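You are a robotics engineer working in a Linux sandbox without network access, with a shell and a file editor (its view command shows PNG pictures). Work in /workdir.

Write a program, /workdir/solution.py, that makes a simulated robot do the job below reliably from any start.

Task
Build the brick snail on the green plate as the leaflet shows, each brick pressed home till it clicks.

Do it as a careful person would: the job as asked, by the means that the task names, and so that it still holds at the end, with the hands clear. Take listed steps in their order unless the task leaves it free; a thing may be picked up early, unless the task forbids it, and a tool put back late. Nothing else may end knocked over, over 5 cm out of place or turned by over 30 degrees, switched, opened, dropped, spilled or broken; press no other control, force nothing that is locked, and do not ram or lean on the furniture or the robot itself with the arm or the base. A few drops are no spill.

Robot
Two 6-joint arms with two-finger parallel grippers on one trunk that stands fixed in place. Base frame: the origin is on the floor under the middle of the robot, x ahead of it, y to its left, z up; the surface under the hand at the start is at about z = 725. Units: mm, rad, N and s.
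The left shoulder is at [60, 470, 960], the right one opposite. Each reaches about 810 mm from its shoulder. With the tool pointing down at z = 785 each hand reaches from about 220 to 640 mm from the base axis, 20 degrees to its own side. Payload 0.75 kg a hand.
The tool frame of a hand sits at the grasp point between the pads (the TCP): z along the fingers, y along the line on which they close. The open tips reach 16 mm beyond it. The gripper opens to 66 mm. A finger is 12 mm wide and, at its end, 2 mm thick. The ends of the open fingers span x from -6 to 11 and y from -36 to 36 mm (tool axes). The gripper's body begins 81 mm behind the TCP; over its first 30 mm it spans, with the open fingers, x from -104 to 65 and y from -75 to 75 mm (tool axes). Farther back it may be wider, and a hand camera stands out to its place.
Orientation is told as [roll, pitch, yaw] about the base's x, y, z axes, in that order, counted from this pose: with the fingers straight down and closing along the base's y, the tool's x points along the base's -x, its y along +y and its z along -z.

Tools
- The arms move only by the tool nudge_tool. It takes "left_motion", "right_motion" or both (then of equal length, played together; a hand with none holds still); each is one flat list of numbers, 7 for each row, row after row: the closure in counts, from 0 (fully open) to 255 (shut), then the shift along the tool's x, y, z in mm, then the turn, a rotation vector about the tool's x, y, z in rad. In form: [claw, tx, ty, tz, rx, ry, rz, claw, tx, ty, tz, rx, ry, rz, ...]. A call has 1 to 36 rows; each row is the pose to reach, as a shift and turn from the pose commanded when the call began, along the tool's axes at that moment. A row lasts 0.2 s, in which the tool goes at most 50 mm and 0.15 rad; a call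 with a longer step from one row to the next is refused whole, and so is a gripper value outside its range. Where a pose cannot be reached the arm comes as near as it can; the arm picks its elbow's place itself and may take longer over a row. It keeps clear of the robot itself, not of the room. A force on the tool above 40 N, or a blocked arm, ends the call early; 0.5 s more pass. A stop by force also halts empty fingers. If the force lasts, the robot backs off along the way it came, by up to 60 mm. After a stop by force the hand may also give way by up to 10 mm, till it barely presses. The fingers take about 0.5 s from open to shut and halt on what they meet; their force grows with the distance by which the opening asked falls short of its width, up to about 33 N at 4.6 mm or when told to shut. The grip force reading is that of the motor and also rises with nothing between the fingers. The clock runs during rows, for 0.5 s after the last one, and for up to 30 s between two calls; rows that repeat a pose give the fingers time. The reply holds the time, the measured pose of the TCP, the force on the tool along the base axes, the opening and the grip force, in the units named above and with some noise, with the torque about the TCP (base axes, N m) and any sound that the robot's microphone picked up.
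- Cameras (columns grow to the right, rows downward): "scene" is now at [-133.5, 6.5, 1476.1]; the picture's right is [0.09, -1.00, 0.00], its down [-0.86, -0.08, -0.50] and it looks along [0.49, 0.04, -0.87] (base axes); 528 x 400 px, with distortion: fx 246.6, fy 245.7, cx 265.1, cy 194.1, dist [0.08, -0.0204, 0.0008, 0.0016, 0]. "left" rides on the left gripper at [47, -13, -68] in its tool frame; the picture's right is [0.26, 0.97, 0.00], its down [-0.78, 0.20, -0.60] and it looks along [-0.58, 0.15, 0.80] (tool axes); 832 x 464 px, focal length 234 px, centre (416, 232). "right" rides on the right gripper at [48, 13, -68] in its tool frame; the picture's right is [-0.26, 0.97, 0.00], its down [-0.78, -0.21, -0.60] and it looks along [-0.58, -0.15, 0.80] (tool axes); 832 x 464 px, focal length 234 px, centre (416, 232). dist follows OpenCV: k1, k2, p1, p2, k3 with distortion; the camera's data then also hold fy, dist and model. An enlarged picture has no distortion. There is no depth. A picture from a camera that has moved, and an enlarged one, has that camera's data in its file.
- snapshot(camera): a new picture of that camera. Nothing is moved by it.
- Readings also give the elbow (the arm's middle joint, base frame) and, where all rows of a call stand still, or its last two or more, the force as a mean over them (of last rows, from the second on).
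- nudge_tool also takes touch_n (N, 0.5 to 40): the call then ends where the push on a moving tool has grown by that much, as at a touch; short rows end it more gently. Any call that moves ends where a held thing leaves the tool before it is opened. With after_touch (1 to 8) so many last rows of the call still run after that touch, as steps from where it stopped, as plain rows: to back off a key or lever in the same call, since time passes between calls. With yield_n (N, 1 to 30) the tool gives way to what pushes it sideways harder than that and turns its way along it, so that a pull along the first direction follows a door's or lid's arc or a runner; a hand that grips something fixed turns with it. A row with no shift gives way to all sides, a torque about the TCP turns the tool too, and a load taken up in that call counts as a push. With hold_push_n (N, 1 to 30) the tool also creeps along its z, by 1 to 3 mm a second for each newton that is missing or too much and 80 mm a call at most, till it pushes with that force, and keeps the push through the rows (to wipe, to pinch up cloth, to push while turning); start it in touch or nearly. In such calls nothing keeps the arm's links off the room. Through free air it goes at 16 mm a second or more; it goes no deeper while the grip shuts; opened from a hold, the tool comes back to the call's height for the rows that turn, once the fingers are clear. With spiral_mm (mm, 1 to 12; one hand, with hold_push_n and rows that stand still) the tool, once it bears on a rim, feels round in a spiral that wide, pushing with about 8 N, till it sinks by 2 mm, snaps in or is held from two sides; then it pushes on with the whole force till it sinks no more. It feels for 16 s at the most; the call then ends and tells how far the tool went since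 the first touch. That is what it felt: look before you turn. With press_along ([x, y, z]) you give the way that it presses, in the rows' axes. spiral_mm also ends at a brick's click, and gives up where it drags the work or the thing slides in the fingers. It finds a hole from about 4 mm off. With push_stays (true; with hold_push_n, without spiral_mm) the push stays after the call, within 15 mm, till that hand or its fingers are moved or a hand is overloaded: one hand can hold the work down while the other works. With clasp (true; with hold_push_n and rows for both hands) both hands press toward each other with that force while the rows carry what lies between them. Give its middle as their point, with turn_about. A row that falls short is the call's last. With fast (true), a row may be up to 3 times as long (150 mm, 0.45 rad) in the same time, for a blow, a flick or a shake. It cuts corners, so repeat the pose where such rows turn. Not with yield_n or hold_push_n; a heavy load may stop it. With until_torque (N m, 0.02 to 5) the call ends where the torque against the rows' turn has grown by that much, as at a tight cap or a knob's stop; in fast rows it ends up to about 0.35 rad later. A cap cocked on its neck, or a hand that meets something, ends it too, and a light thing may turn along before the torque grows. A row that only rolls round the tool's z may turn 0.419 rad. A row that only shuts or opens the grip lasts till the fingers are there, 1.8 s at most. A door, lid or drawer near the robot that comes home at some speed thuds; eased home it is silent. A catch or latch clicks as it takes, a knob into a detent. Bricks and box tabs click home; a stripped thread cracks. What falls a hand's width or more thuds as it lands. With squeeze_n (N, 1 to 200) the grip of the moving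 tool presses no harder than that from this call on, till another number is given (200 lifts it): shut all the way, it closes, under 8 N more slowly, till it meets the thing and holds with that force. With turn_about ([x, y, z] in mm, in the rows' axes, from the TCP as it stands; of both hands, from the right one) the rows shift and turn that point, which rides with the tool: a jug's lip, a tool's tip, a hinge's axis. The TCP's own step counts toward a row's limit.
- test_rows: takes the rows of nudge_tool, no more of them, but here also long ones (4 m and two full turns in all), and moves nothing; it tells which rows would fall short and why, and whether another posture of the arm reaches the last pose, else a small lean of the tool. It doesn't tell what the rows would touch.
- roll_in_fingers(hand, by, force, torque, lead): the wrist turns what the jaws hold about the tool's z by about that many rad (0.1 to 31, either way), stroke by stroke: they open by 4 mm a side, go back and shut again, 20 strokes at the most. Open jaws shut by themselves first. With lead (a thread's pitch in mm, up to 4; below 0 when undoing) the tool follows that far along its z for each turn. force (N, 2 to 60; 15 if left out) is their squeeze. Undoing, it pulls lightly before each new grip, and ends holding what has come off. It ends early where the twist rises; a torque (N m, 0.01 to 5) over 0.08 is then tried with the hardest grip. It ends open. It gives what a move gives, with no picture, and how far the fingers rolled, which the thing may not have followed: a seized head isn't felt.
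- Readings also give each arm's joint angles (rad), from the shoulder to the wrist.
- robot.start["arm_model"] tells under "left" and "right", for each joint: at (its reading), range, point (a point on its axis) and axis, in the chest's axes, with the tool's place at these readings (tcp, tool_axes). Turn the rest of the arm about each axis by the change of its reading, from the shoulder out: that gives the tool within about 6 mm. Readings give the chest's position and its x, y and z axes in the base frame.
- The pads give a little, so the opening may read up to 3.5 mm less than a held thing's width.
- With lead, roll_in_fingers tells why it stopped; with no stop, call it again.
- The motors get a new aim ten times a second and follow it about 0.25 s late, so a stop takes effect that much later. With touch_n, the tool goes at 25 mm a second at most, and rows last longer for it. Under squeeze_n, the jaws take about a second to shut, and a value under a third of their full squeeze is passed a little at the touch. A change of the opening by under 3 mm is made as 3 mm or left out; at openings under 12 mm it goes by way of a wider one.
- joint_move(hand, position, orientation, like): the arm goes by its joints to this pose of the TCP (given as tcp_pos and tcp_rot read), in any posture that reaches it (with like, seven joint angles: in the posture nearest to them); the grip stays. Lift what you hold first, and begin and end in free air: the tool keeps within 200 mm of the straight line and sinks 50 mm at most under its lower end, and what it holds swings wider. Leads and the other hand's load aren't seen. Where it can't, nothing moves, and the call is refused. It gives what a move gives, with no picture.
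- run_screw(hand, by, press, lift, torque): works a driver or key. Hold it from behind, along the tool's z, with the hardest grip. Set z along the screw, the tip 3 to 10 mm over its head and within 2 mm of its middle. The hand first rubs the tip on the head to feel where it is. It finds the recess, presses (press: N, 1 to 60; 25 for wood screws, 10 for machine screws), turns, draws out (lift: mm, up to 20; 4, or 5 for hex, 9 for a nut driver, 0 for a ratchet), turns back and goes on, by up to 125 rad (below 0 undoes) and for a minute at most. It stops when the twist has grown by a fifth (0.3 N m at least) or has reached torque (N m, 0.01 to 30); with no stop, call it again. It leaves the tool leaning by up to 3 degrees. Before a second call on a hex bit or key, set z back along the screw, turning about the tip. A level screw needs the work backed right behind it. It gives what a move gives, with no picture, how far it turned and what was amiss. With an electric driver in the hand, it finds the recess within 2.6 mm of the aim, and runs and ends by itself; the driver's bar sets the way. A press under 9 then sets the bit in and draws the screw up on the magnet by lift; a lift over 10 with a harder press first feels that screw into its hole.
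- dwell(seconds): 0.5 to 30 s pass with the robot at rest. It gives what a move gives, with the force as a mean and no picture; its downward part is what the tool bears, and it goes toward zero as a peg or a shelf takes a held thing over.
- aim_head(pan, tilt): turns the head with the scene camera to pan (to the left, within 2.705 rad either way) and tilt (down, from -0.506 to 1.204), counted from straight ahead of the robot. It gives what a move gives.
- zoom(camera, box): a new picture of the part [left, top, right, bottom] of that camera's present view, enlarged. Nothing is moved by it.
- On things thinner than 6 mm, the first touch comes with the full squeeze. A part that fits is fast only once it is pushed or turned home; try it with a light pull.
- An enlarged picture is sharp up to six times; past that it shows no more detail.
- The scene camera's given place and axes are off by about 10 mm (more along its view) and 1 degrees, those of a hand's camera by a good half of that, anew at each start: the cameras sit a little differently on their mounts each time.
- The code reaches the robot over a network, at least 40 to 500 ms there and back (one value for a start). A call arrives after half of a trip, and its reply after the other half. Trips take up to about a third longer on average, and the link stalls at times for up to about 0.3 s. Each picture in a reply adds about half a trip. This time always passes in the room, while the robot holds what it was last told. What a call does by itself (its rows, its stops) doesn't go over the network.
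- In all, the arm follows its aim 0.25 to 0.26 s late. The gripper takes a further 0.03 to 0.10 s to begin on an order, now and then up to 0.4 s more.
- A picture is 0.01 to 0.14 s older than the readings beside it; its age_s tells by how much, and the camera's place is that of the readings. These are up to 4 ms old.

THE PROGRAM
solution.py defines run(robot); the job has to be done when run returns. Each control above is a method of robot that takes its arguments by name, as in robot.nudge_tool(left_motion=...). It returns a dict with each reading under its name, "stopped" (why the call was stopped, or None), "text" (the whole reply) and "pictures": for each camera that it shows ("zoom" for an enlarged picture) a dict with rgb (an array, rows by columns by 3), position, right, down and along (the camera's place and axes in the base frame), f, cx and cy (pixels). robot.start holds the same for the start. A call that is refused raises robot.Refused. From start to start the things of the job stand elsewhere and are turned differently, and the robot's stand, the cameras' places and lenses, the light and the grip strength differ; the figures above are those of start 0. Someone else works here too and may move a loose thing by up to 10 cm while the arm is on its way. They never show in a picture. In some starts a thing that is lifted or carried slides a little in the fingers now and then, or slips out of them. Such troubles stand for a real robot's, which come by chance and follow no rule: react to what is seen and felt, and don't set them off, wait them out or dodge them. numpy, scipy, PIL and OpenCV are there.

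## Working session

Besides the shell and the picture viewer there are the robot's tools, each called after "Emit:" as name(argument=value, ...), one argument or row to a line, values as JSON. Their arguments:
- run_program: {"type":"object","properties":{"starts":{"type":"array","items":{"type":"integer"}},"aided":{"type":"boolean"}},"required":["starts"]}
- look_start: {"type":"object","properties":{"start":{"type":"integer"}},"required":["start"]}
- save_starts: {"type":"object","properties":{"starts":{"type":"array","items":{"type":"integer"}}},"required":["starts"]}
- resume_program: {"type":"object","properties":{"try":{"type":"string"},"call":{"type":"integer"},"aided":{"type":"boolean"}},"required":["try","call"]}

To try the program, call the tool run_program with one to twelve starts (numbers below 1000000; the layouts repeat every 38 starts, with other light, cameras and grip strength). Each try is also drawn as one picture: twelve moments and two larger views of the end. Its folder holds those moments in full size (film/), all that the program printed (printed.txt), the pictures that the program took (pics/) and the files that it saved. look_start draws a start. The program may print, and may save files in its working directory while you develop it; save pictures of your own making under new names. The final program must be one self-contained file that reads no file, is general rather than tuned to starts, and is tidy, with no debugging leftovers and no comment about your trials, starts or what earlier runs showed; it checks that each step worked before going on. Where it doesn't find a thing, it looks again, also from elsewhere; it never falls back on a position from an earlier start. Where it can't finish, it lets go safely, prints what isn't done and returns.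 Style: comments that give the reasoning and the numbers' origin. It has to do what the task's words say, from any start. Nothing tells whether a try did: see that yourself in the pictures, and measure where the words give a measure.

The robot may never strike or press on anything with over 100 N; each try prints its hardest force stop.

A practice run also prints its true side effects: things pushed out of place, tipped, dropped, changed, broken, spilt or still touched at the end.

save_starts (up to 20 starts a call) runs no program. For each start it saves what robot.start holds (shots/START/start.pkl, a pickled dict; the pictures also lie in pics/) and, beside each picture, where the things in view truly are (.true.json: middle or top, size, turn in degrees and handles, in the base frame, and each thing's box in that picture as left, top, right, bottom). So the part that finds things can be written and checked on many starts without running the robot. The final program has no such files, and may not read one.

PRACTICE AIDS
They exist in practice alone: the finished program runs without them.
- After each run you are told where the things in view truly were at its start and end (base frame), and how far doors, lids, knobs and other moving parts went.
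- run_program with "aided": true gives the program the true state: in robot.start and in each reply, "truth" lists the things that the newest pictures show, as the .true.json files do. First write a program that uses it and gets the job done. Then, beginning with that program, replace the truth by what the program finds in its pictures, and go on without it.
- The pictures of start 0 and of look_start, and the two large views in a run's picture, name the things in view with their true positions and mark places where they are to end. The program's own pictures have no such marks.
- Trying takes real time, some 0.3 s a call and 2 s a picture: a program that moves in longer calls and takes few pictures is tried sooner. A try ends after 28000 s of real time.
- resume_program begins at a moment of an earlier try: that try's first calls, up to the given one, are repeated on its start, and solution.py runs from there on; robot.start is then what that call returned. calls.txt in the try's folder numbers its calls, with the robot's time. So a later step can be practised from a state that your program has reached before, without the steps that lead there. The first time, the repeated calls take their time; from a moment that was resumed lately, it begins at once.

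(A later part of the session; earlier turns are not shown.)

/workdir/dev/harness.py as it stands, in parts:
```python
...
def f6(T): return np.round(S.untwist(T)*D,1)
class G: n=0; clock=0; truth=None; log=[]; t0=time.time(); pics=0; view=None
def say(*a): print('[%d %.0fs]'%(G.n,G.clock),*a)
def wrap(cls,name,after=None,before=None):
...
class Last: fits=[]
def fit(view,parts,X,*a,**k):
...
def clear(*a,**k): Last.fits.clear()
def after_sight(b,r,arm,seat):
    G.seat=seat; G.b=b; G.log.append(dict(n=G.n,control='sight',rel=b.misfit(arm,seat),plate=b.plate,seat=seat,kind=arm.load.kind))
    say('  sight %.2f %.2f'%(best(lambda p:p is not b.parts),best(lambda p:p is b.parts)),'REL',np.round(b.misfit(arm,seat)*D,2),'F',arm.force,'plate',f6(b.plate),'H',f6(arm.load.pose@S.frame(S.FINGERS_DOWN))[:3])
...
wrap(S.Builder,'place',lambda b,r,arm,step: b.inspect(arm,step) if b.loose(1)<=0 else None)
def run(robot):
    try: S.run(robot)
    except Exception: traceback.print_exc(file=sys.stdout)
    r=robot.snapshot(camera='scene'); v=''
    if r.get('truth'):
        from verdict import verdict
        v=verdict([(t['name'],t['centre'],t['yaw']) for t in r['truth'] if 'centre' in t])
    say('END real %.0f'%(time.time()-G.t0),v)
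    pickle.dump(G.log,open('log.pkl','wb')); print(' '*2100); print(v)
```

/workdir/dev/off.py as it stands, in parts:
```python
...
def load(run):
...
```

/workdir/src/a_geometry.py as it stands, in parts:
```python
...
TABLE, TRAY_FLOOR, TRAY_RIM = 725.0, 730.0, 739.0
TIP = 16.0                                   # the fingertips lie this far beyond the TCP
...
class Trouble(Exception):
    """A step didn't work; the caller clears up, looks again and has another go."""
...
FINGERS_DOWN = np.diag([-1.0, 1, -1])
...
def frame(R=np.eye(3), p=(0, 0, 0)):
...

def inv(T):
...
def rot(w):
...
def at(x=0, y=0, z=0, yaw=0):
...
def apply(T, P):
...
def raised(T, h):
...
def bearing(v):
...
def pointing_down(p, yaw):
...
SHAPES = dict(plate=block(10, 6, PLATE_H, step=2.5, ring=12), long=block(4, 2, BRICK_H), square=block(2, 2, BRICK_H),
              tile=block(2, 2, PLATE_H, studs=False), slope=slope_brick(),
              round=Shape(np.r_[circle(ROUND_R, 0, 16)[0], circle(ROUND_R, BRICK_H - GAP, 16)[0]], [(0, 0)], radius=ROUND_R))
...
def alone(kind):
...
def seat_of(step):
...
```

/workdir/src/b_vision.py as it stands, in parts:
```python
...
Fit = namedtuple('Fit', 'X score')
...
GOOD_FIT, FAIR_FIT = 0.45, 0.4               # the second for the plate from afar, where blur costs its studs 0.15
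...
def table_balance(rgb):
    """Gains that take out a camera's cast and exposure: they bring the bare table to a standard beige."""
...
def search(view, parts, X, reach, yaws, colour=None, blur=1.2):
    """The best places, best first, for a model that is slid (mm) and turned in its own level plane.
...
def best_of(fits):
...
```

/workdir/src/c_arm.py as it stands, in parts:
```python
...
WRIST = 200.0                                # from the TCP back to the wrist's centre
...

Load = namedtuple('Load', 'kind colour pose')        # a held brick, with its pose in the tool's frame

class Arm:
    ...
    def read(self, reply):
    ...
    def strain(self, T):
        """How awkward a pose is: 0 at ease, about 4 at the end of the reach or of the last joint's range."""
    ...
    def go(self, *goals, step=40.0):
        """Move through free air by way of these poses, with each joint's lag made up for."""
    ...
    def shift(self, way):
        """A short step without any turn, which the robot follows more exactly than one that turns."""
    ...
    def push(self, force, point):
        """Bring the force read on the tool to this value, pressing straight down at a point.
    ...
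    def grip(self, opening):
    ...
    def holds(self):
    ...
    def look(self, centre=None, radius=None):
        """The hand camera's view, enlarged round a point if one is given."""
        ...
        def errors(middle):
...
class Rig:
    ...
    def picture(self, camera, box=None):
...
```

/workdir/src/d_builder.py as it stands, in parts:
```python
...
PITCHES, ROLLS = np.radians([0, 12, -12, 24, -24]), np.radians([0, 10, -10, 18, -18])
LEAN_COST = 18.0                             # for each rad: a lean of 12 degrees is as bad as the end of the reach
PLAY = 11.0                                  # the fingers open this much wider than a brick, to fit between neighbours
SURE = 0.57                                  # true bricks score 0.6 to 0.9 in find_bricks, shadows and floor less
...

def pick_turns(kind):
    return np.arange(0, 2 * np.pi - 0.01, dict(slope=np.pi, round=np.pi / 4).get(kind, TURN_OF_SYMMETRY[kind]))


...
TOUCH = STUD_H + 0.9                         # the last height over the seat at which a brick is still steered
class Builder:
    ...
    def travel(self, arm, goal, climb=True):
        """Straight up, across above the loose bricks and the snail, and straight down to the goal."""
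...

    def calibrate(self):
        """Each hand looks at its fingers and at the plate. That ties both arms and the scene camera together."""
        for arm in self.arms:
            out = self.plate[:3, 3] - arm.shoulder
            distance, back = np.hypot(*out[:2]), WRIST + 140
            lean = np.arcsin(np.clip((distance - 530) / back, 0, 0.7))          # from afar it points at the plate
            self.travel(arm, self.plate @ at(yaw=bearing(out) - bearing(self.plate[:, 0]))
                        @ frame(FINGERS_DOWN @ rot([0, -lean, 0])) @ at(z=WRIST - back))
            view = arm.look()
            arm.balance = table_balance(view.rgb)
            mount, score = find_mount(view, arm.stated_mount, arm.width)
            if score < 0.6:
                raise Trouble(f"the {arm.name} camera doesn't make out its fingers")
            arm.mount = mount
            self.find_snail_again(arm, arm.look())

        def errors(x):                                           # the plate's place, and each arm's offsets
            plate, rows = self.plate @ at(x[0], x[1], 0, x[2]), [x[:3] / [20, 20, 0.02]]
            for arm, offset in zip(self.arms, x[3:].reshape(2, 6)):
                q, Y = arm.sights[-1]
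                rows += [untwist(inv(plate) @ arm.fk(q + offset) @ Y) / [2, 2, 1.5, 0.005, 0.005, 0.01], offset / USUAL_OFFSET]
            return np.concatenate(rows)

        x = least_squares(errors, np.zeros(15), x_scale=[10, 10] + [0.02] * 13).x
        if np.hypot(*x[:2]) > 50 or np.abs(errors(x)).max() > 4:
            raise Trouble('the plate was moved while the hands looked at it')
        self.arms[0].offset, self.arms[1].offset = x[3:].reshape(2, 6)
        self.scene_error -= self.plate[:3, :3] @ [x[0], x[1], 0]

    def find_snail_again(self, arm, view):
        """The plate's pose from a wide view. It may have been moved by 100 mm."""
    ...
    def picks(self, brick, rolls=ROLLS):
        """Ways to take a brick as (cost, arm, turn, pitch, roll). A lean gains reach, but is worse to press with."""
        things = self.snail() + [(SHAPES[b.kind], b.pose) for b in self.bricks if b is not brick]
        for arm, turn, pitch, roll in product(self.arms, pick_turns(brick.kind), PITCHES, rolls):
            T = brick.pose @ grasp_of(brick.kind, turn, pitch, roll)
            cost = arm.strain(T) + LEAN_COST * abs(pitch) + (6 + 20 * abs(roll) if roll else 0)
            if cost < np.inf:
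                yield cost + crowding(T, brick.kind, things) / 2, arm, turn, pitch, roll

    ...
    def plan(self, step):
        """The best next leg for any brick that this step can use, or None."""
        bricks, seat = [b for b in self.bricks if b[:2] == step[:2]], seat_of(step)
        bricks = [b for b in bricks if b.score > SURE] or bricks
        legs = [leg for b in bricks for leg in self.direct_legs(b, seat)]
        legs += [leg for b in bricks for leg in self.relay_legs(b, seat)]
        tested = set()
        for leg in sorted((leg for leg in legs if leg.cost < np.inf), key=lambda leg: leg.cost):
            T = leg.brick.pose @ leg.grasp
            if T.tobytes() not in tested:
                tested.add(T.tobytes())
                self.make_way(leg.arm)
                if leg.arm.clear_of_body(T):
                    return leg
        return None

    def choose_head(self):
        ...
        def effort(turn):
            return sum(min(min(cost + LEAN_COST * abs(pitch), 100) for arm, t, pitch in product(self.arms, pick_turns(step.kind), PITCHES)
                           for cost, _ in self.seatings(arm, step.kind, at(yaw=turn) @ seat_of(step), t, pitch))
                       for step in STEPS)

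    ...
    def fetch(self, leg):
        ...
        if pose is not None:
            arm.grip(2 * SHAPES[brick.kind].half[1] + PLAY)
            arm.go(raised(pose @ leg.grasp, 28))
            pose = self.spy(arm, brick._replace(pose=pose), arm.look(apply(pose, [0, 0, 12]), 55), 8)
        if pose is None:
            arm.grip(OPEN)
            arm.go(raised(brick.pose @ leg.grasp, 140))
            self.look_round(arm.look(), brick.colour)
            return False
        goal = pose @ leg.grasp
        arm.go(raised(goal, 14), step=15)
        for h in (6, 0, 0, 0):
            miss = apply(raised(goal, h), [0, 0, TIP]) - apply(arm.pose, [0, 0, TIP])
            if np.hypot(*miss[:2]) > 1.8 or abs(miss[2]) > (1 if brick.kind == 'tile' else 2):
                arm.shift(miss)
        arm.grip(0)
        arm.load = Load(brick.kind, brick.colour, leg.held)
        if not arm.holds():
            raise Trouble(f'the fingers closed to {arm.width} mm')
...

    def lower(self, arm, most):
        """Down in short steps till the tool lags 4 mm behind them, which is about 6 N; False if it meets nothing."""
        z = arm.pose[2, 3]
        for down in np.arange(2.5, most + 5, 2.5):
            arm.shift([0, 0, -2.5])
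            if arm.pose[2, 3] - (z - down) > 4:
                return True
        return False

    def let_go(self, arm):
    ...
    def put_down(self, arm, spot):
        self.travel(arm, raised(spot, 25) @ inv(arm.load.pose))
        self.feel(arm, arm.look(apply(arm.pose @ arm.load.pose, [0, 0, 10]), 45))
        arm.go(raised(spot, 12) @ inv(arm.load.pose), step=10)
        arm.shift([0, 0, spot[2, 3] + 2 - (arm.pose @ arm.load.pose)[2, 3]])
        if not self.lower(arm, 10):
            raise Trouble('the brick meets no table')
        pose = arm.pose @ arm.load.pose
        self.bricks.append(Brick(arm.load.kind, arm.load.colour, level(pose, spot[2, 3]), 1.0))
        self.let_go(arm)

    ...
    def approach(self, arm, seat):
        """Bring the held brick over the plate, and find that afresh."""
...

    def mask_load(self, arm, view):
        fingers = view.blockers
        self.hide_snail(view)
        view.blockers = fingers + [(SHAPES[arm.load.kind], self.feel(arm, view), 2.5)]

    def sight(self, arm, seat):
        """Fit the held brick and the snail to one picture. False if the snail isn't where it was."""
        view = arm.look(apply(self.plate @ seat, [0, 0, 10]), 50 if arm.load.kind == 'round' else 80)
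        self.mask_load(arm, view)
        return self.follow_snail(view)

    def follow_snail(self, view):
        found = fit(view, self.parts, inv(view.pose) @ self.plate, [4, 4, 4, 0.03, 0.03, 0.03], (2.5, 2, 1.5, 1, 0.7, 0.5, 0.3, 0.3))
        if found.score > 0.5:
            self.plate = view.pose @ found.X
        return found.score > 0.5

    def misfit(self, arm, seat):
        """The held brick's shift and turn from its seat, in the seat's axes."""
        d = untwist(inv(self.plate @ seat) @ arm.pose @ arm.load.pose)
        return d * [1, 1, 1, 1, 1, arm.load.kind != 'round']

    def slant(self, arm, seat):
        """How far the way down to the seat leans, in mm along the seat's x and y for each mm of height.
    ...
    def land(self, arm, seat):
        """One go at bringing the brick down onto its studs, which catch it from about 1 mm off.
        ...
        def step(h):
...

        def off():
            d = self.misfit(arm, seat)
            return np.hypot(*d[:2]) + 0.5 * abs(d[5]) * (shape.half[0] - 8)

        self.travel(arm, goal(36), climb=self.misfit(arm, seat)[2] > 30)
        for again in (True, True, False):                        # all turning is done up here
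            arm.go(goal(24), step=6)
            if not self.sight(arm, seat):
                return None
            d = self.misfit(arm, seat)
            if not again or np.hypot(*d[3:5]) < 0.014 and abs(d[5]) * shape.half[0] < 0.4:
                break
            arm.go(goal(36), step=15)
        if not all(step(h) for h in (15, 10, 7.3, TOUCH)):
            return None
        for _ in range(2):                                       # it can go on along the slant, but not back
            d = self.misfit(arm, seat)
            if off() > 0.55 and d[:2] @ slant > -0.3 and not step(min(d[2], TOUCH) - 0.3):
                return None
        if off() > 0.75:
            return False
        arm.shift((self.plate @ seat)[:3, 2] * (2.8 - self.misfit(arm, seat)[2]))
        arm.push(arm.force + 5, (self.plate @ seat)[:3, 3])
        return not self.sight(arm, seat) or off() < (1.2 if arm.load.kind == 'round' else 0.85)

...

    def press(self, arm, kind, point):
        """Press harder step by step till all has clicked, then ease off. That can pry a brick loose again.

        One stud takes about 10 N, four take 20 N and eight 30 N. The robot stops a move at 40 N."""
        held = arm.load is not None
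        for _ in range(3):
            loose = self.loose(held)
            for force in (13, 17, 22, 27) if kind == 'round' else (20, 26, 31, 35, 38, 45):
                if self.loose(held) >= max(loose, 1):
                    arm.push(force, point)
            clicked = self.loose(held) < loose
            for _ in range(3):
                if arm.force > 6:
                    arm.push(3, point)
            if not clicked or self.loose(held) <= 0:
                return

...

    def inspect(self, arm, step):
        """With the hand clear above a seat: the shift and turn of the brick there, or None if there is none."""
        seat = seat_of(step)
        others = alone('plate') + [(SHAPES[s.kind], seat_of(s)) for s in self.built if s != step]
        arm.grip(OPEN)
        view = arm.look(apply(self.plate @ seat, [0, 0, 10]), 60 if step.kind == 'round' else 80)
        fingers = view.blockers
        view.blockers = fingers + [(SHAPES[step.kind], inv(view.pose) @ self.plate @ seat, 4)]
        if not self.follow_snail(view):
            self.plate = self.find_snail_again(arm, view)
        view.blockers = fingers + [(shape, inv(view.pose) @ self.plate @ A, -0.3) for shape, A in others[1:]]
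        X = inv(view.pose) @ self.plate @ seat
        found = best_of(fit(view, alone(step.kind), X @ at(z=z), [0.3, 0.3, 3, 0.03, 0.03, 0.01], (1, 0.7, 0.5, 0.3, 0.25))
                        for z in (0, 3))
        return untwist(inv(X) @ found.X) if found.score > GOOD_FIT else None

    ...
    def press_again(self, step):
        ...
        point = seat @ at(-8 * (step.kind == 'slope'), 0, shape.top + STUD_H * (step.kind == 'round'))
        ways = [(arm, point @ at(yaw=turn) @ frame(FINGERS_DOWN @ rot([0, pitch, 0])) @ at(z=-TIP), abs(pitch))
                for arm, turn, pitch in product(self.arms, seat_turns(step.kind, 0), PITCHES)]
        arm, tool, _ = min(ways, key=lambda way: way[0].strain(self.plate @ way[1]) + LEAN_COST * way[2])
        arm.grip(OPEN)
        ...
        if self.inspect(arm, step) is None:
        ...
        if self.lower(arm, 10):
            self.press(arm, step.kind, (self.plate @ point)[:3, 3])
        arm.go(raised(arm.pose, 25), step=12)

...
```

View /workdir/pics/show.png

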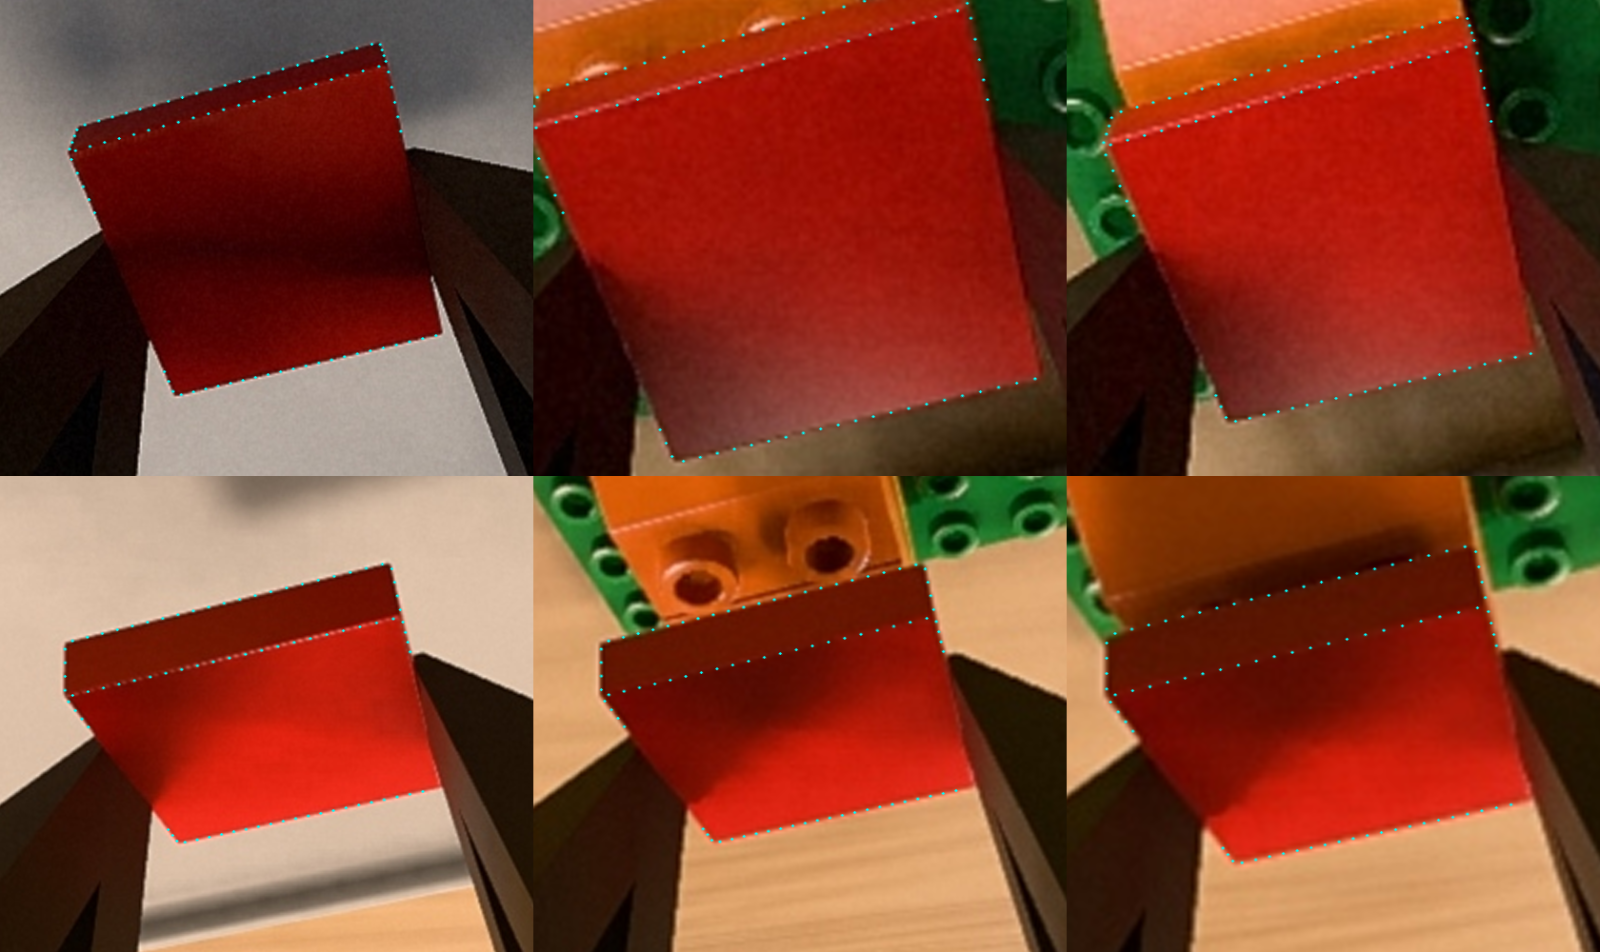

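```bash
cd /workdir && cat > dev/ed.py <<'E'
def sub(p,a,b,cnt=1):
    s=open(p).read(); assert s.count(a)>=1,(p,a); open(p,'w').write(s.replace(a,b,cnt))
def between(p,a,b,new):
    s=open(p).read(); i=s.index(a); j=s.index(b,i) if b else len(s); open(p,'w').write(s[:i]+new+s[j:])
A,B,C,Dd,H=['/workdir/'+p for p in ('src/a_geometry.py','src/b_vision.py','src/c_arm.py','src/d_builder.py','dev/harness.py')]
E
cd dev; python3 - <<'E'
from ed import *
sub(C,"Load = namedtuple('Load', 'kind colour pose')        # a held brick, with its pose in the tool's frame",
"# A held brick, with its pose in the tool's frame: as last seen, and as last measured in an enlarged view.\nLoad = namedtuple('Load', 'kind colour pose measured')")
sub(Dd,"LEAN_COST = 18.0                             # for each rad: a lean of 12 degrees is as bad as the end of the reach\n","")
sub(Dd,"PLAY = 11.0 ","PLAY = 13.0 ")
sub(Dd,"def pick_turns(kind):",'''def lean_cost(kind, pitch):
    """A lean gains reach, but is worse to see and to press with, most of all for the thin tile."""
    return (18 * abs(pitch) + 30 * pitch ** 2) * (1.6 if kind == 'tile' else 1)


def pick_turns(kind):''')
sub(Dd,'''(cost, arm, turn, pitch, roll). A lean gains reach, but is worse to press with."""''','''(cost, arm, turn, pitch, roll)."""''')
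sub(Dd,"cost = arm.strain(T) + LEAN_COST * abs(pitch) + (6","cost = arm.strain(T) + lean_cost(brick.kind, pitch) + (6")
sub(Dd,"min(min(cost + LEAN_COST * abs(pitch), 100)","min(min(cost + lean_cost(step.kind, pitch), 100)")
sub(Dd,"@ at(z=-TIP), abs(pitch))","@ at(z=-TIP), pitch)")
sub(Dd,"+ LEAN_COST * way[2])","+ lean_cost(step.kind, way[2]))")
between(Dd,'''    def calibrate(self):''','''        def errors(x):''','''    def calibrate_camera(self, arm):
        """The hand's camera looks at its own fingers, with the table behind them."""
        side = np.sign(arm.shoulder[1])
        for y, yaw in ((300, 0), (150, 0.8), (350, -0.8)):
            self.travel(arm, pointing_down([330, side * y, TABLE + 150], side * yaw))
            view = arm.look()
            mount, score = find_mount(view, arm.stated_mount, arm.width)
            if score > 0.6:
                arm.mount, arm.balance = mount, table_balance(view.rgb)
                return
        raise Trouble(f"the {arm.name} camera doesn't make out its fingers")

    def calibrate(self):
        """Each hand looks at the plate. That ties both arms and the scene camera together."""
        for arm in self.arms:
            self.calibrate_camera(arm)
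            out = self.plate[:3, 3] - arm.shoulder
            distance, back = np.hypot(*out[:2]), WRIST + 140
            lean = np.arcsin(np.clip((distance - 530) / back, 0, 0.7))          # from afar it points at the plate
            self.travel(arm, self.plate @ at(yaw=bearing(out) - bearing(self.plate[:, 0]))
                        @ frame(FINGERS_DOWN @ rot([0, -lean, 0])) @ at(z=WRIST - back))
            self.find_snail_again(arm, arm.look())

''')
between(Dd,"        goal = pose @ leg.grasp\n","    def lower(",'''        self.take(arm, brick, pose @ leg.grasp, leg.held)
        arm.go(raised(arm.pose, 30), step=15)
        self.feel(arm)
        return True

    def take(self, arm, brick, goal, held):
        """Bring the fingers down round a brick and shut them. A move ends up to 5 mm off, so short steps follow."""
        arm.go(raised(goal, 23), step=15)
        rest = arm.force
        for h, allowed in ((20, 2), (18, 2.5), (17, 3), (8, 0), (0, 1.8), (0, 1.8), (0, 1.8)):
            miss = apply(raised(goal, h), [0, 0, TIP]) - apply(arm.pose, [0, 0, TIP])
            if np.hypot(*miss[:2]) > allowed or h == 0 and abs(miss[2]) > (1 if brick.kind == 'tile' else 2):
                arm.shift(miss)
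            if arm.force > rest + 12:
                raise Trouble('the fingers have met something')
        arm.grip(0)
        arm.load = Load(brick.kind, brick.colour, held, held)
        if not arm.holds():
            raise Trouble(f'the fingers closed to {arm.width} mm')

    def feel(self, arm):
        """Measure how the brick sits in the hand. Between the pads it can slide along x and z and turn about y."""
        kind, colour, _, pose = arm.load
        view = arm.look(apply(arm.pose @ pose, [0, 0, 10]), SHAPES[kind].half[0] + 18)
        parts, sigma = alone(kind), [3, 3, 3, 0.015, 0.015, 0.015]
        best = fit(view, parts, inv(arm.mount) @ pose, sigma, (1, 0.7, 0.5, 0.3, 0.25))
        if best.score < 0.75:
            for z, pitch in product((0, 4, -4), (0, 0.12, -0.12, 0.24, -0.24)):
                start = inv(arm.mount) @ at(z=TIP) @ frame(rot([0, pitch, 0]), (0, 0, z - TIP)) @ pose
                for rough in search(view, parts, start, 9, [0], colour):
                    other = fit(view, parts, rough.X, sigma, (1.5, 1, 0.7, 0.5, 0.3, 0.25))
                    best = best_of([best, Fit(other.X, other.score - (0.06 if pitch else 0.02))])
            best = fit(view, parts, best.X, sigma, (0.7, 0.5, 0.3, 0.25))
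        if best.score < GOOD_FIT:
            raise Trouble("the held brick can't be made out")
        arm.load = Load(kind, colour, arm.mount @ best.X, arm.mount @ best.X)

''')
sub(Dd,"        self.feel(arm, arm.look(apply(arm.pose @ arm.load.pose, [0, 0, 10]), 45))\n","        self.feel(arm)\n")
between(Dd,"    def mask_load(","    def misfit(",'''    def mask_load(self, arm, view):
        """Follow the held brick in a view and mask it. Its depth is poorly seen there, so that stays as measured."""
        shape, X = SHAPES[arm.load.kind], inv(arm.mount) @ arm.load.measured
        found = fit(view, alone(arm.load.kind), X, [0.3, 0.3, 0.3, 0.005, 0.005, 0.005], (1, 0.7, 0.5, 0.3, 0.25))
        arm.load = arm.load._replace(pose=arm.mount @ found.X)
        if found.score < 0.5 or np.linalg.norm(found.X[:3, 3] - X[:3, 3]) > 0.45:       # it has slid
            self.feel(arm)
        view.blockers = view.blockers + [(shape, inv(arm.mount) @ arm.load.pose, 2.5)]

    def sight(self, arm, seat, *other_places):
        """Fit the held brick and the snail to one picture. False if the snail isn't where it was."""
        view = arm.look(apply(self.plate @ seat, [0, 0, 10]), 50 if arm.load.kind == 'round' else 80)
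        self.mask_load(arm, view)
        return self.follow_snail(view, *other_places)

    def follow_snail(self, view, *other_places):
        found = best_of(fit(view, self.parts, inv(view.pose) @ plate, [4, 4, 4, 0.03, 0.03, 0.03], (2.5, 2, 1.5, 1, 0.7, 0.5, 0.3, 0.3))
                        for plate in (self.plate, *other_places))
        if found.score > 0.5:
            self.plate = view.pose @ found.X
        return found.score > 0.5

''')
sub(Dd,'''            if not self.sight(arm, seat):
                return None
''','''            if not self.sight(arm, seat):
                return False
''')
sub(Dd,'''TOUCH)):
            return None''','''TOUCH)):
            return False''')
sub(Dd,'''- 0.3):
                return None''','''- 0.3):
                return False''')
sub(Dd,"        return not self.sight(arm, seat) or off() < (1.2 if arm.load.kind == 'round' else 0.85)","        return self.sight(arm, seat) and off() < (1.2 if arm.load.kind == 'round' else 0.9)")
between(Dd,"    def press(self, arm, kind, point):","    def inspect(",'''    def press(self, arm, kind, point, firmly):
        """Press harder step by step till all has clicked, then ease off, which can pry a brick loose again.

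        One stud takes about 10 N, four take 20 N and eight 30 N. Much more would make a brick that has missed its
        studs skid off, so it is only used on one that is known to sit on them. The robot stops a move at 40 N."""
        forces = (13, 17, 22, 27, 31) if kind == 'round' else (20, 26, 31, 35, 38, 45)
        held = arm.load is not None
        for _ in range(3):
            loose = self.loose(held)
            for force in forces if firmly else forces[:4 if kind == 'long' else 3]:
                if self.loose(held) >= max(loose, 1):
                    arm.push(force, point)
            clicked = self.loose(held) < loose
            for _ in range(5):                                   # by halves: over 35 N the robot eases off by itself
                if arm.force > 6:
                    arm.push(max(arm.force / 2 - 3, 3), point)
            if not clicked or self.loose(held) <= 0:
                return

    def caught(self, arm, seat):
        """Lift the brick a little. If it has caught its studs the snail comes along, and is then set back.

        None if the snail isn't seen in either place."""
        start, in_hand = arm.pose, inv(arm.pose) @ self.plate
        for _ in range(3):
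            if arm.pose[2, 3] < start[2, 3] + 6:
                arm.go(raised(arm.pose, 9), step=4)
        if not self.sight(arm, seat, arm.pose @ in_hand):
            return None
        if self.misfit(arm, seat)[2] > TOUCH + 1:
            return False
        in_hand = inv(arm.pose) @ self.plate
        self.lower(arm, arm.pose[2, 3] - start[2, 3] + 30)
        self.plate = arm.pose @ in_hand
        return True

    def place(self, arm, step):
        """Set the held brick on its seat, press it and let go."""
        seat, caught = seat_of(step), None
        try:
            for _ in range(12):
                if caught is None:
                    self.approach(arm, seat)
                if self.land(arm, seat):
                    self.press(arm, step.kind, (self.plate @ seat)[:3, 3], firmly=False)
                if self.loose(1) <= 0:
                    return
                caught = self.caught(arm, seat)
                if caught:
                    return self.press(arm, step.kind, (self.plate @ seat)[:3, 3], firmly=True)
            raise Trouble("the brick doesn't find its studs")
        finally:                                                 # on its studs it would take the snail along
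            if arm.load and self.misfit(arm, seat)[2] < TOUCH + 1:
                self.let_go(arm)

''')
sub(Dd,"self.press(arm, step.kind, (self.plate @ point)[:3, 3])","self.press(arm, step.kind, (self.plate @ point)[:3, 3], firmly=True)")
sub(H,"def after_sight(b,r,arm,seat):","def after_sight(b,r,arm,seat,*o):")
sub(H,"def run(robot):","""wrap(S.Builder,'caught',lambda b,r,*a: say('  CAUGHT',r))
def before_feel(b,arm): G.before=arm.load.measured
wrap(S.Builder,'feel',lambda b,r,arm: say('  feel %.2f'%Last.fits[-1][1].score,arm.load.kind,f6(S.inv(G.before)@arm.load.pose)),before_feel)
oldmount=S.find_mount
def find_mount(*a):
    r=oldmount(*a); say('MOUNT %.2f'%r[1]); return r
S.find_mount=find_mount
def run(robot):""")
sub(H,"print(' '*2100); print(v)","print('. '*3+'\\n'*2100+v)")
E
grep -n "def lower" -A9 ../src/d_builder.py; sh mk.sh; python3 names.py
```

```text
328:    def lower(self, arm, most):
329-        """Down in short steps till the tool lags 4 mm behind them, which is about 6 N; False if it meets nothing."""
330-        z = arm.pose[2, 3]
331-        for down in np.arange(2.5, most + 5, 2.5):
332-            arm.shift([0, 0, -2.5])
333-            if arm.pose[2, 3] - (z - down) > 4:
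334-                return True
335-        return False
336-
337-    def let_go(self, arm):
undefined side in top
longest line 149 lines 1437
```

```bash
cd /workdir; wc -l src/*.py dev/harness.py; cat src/a_geometry.py
```

```text
  236 src/a_geometry.py
  343 src/b_vision.py
  217 src/c_arm.py
  635 src/d_builder.py
   90 dev/harness.py
 1521 total
"""Build the brick snail of the leaflet on the green plate.

The scene camera finds the plate, the trays and the loose bricks. Each brick is then fetched and set under the eye
of the hand's own camera: models of the held brick and of the snail so far are fitted to the same picture, which
gives their offset to about 0.1 mm whatever the arm's readings are worth. Poses are 4x4 matrices; mm, rad and N.
"""
from collections import namedtuple
from itertools import product

import cv2
import numpy as np
from scipy.optimize import least_squares
from scipy.spatial import ConvexHull
from scipy.spatial.transform import Rotation

cv2.setNumThreads(1)

# The bricks are the usual toy bricks at twice the size. GAP is the play that each side leaves to its neighbour.
PITCH, BRICK_H, PLATE_H, GAP = 16.0, 19.2, 6.4, 0.2
STUD_H, STUD_R, STUD_HOLE, SLOPE_LIP, ROUND_R = 4.2, 4.7, 2.9, 7.2, 7.7
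TABLE, TRAY_FLOOR, TRAY_RIM = 725.0, 730.0, 739.0
TIP = 16.0                                   # the fingertips lie this far beyond the TCP

# The leaflet's steps 2 to 8, brick by brick. x runs from the middle of the 10 x 6 plate toward the snail's head.
Step = namedtuple('Step', 'kind colour x y layer turn')
STEPS = [Step('long', 'yellow', -32, 0, 0, 0), Step('long', 'yellow', 32, 0, 0, 0),
         Step('long', 'red', -16, 0, 1, 0),
         Step('slope', 'orange', -32, 0, 2, np.pi), Step('slope', 'orange', 0, 0, 2, 0),
         Step('tile', 'red', -16, 0, 3, 0),
         Step('square', 'yellow', 48, 0, 1, 0),
         Step('square', 'yellow', 48, 0, 2, 0),
         Step('round', 'black', 56, -8, 3, 0), Step('round', 'black', 56, 8, 3, 0)]


class Trouble(Exception):
    """A step didn't work; the caller clears up, looks again and has another go."""


# ---------------------------------------------------------------- geometry

FINGERS_DOWN = np.diag([-1.0, 1, -1])
UP = np.array([0, 0, 1.0])


def frame(R=np.eye(3), p=(0, 0, 0)):
    T = np.eye(4)
    T[:3, :3], T[:3, 3] = R, p
    return T


def inv(T):
    return frame(T[:3, :3].T, -T[:3, :3].T @ T[:3, 3])


def rot(w):
    return cv2.Rodrigues(np.array(w, float))[0]


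def rotvec(R):
    return Rotation.from_matrix(R).as_rotvec()


def at(x=0, y=0, z=0, yaw=0):
    return frame(rot([0, 0, yaw]), (x, y, z))


def twist(x):
    return frame(rot(x[3:]), x[:3])


def untwist(T):
    return np.r_[T[:3, 3], rotvec(T[:3, :3])]


def apply(T, P):
    return np.asarray(P, float) @ T[:3, :3].T + T[:3, 3]


def raised(T, h):
    return at(z=h) @ T


def wrap(a):
    return (a + np.pi) % (2 * np.pi) - np.pi


def bearing(v):
    return np.arctan2(v[1], v[0])


def level(T, z):
    """The pose T laid flat at the height z."""
    return at(T[0, 3], T[1, 3], z, bearing(T[:, 0]))


def pointing_down(p, yaw):
    return frame(rot([0, 0, yaw]) @ FINGERS_DOWN, p)


def lean_and_yaw(T):
    """A tool's orientation as a lean (a level rotation vector) after a turn about the vertical."""
    axis = np.array([T[1, 2], -T[0, 2], 0.0])
    size = np.linalg.norm(axis)
    lean = axis * np.arctan2(size, -T[2, 2]) / max(size, 1e-9)
    return lean, bearing((rot(-lean) @ T[:3, :3] @ FINGERS_DOWN)[:, 0])


def outside(box, half, P):
    """How far the points P lie outside a rectangle, seen from above; below zero inside it."""
    d = np.abs(apply(inv(box), P)[..., :2]) - half
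    return np.linalg.norm(np.maximum(d, 0), axis=-1) + np.minimum(d.max(-1), 0)


# ---------------------------------------------------------------- models of the things

def circle(r, z, n, centre=(0, 0)):
    """Points, tangents and outward normals of a level circle."""
    a = (np.arange(n) + 0.5) * 2 * np.pi / n
    out = np.c_[np.cos(a), np.sin(a), np.zeros(n)]
    return out * r + [*centre, z], np.cross(UP, out), out


class Shape:
    """A convex body with studs, and points along the edges that a camera can see of it."""

    def __init__(self, corners, studs=(), step=1.5, ring=16, radius=None):
        self.corners, self.studs, self.radius = np.array(corners, float), np.reshape(studs, (-1, 2)), radius
        self.half, self.top = self.corners[:, :2].max(0), self.corners[:, 2].max()
        self.planes = np.unique(ConvexHull(self.corners).equations.round(5) + 0.0, axis=0)
        rows = []

        def add(points, tangent, face1, face2, on_stud=0):
            columns = [np.broadcast_to(v, points.shape) for v in (points, tangent, face1, face2)]
            rows.append(np.c_[np.hstack(columns), np.full(len(points), on_stud)])

        if radius:
            add(*circle(radius, self.top, 40), UP)
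            add(*circle(radius, 0, 40), -UP)
        else:
            on = np.abs(self.corners @ self.planes[:, :3].T + self.planes[:, 3]) < 0.01
            for i, j in zip(*np.triu_indices(len(self.planes), 1)):
                ends = self.corners[on[:, i] & on[:, j]]
                if len(ends) == 2:
                    d = ends[1] - ends[0]
                    n = max(2, int(np.linalg.norm(d) / step))
                    add(ends[0] + np.outer((np.arange(n) + 0.5) / n, d), d / np.linalg.norm(d),
                        self.planes[i, :3], self.planes[j, :3])
        for centre in self.studs:
            for r, n in ((STUD_R, ring), (STUD_HOLE, ring * 3 // 4)):
                add(*circle(r, self.top + STUD_H, n, centre)[:2], UP, UP, 1)
        self.rows = np.vstack(rows)

    def edges(self, eye):
        """Rows of (point, tangent, 1 if on a stud) that face the eye."""
        sight = eye - self.rows[:, :3]
        sight /= np.linalg.norm(sight, axis=1)[:, None]
        facing = np.maximum((sight * self.rows[:, 6:9]).sum(1), (sight * self.rows[:, 9:12]).sum(1)) > 0.03
        e = self.rows[facing][:, [0, 1, 2, 3, 4, 5, 12]]
        if self.radius and np.hypot(*eye[:2]) > 1.5 * self.radius:
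            for side in (1, -1):                          # the two lines where the sight grazes a cylinder
                a = bearing(eye) + side * np.arccos(self.radius / np.hypot(*eye[:2]))
                e = np.r_[e, [[self.radius * np.cos(a), self.radius * np.sin(a), z, 0, 0, 1, 0]
                              for z in np.arange(1, self.top, 1.5)]]
        if len(self.studs):                               # studs hide bits of the top's far edges
            rim = np.flatnonzero((e[:, 6] == 0) & (e[:, 2] > self.top - 0.1))
            ray = (eye - e[rim, :3]) / (eye[2] - e[rim, 2:3])
            gaps = [np.linalg.norm((e[rim, :3] + ray * h)[:, None, :2] - self.studs, axis=2).min(1)
                    for h in (0.6 * STUD_H, STUD_H)]
            e = np.delete(e, rim[np.minimum(*gaps) < STUD_R + 0.3], axis=0)
        return e

    def hides(self, eye, P, grow):
        """Which of the points P lie in or behind the body, grown by so many mm."""
        normal, offset = self.planes[:, :3], self.planes[:, 3] - grow
        a, b = P @ normal.T + offset, eye @ normal.T + offset
        with np.errstate(divide='ignore', invalid='ignore'):
            t = a / (a - b)
        enter = np.where((a > 0) & (b <= 0), t, 0).max(1)
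        leave = np.where((a <= 0) & (b > 0), t, 1).min(1)
        return (enter < leave - 1e-4) & ~((a > 0) & (b > 0)).any(1)


def block(nx, ny, height, studs=True, **detail):
    x, y = nx * PITCH / 2 - GAP, ny * PITCH / 2 - GAP
    grid = [((i - (nx - 1) / 2) * PITCH, (j - (ny - 1) / 2) * PITCH) for i in range(nx) for j in range(ny)]
    return Shape(list(product((-x, x), (-y, y), (0, height))), grid if studs else (), **detail)


def slope_brick():
    e = PITCH - GAP
    side = [(-e, 0), (e, 0), (e, SLOPE_LIP), (0, BRICK_H), (-e, BRICK_H)]
    return Shape([(x, y, z) for x, z in side for y in (-e, e)], [(-8, -8), (-8, 8)])


# A shape's frame sits in the middle of its underside. The slope falls toward its +x.
SHAPES = dict(plate=block(10, 6, PLATE_H, step=2.5, ring=12), long=block(4, 2, BRICK_H), square=block(2, 2, BRICK_H),
              tile=block(2, 2, PLATE_H, studs=False), slope=slope_brick(),
              round=Shape(np.r_[circle(ROUND_R, 0, 16)[0], circle(ROUND_R, BRICK_H - GAP, 16)[0]], [(0, 0)], radius=ROUND_R))
TURN_OF_SYMMETRY = dict(long=np.pi, square=np.pi / 2, tile=np.pi / 2, slope=2 * np.pi, round=np.pi / 8)
KINDS_OF = dict(yellow=('long', 'square'), red=('long', 'tile'), orange=('slope',), black=('round',))


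def alone(kind):
    return [(SHAPES[kind], np.eye(4))]


def seat_of(step):
    return at(step.x, step.y, PLATE_H + step.layer * BRICK_H, step.turn)


class FingerOutline:
    """The three edges of a finger that its hand's camera sees against the table (tool axes, pad at y = 0)."""

    def __init__(self, side):
        line = np.array([(11, 15.1, -14), (4.8, 1.5, TIP), (4.8, 0, TIP), (-4.8, 0, TIP), (-15.7, 3.1, -14)])
        line, rows = line * [1, side, 1], []
        for a, b, first, last, n in ((0, 1, 0.3, 0.97, 24), (2, 3, 0.08, 0.92, 16), (3, 4, 0.03, 1, 24)):
            d = line[b] - line[a]
            rows += [[*(line[a] + t * d), *(d / np.linalg.norm(d)), 0] for t in np.linspace(first, last, n)]
        self.rows = np.array(rows)

    def edges(self, eye):
        return self.rows

    def hides(self, eye, P, grow):
        return np.zeros(len(P), bool)


def finger_bulk(side):
    tip = [(x, y, TIP) for x in (-4.8, 4.8) for y in (0, 1.5)]
    root = [(-26, 6, -42), (26, 6, -42), (17, 28, -42), (-17, 28, -42)]
    return Shape(np.array(tip + root) * [1, side, 1])


FINGER_OUTLINE = {side: FingerOutline(side) for side in (1, -1)}
FINGER_BULK = {side: finger_bulk(side) for side in (1, -1)}
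```

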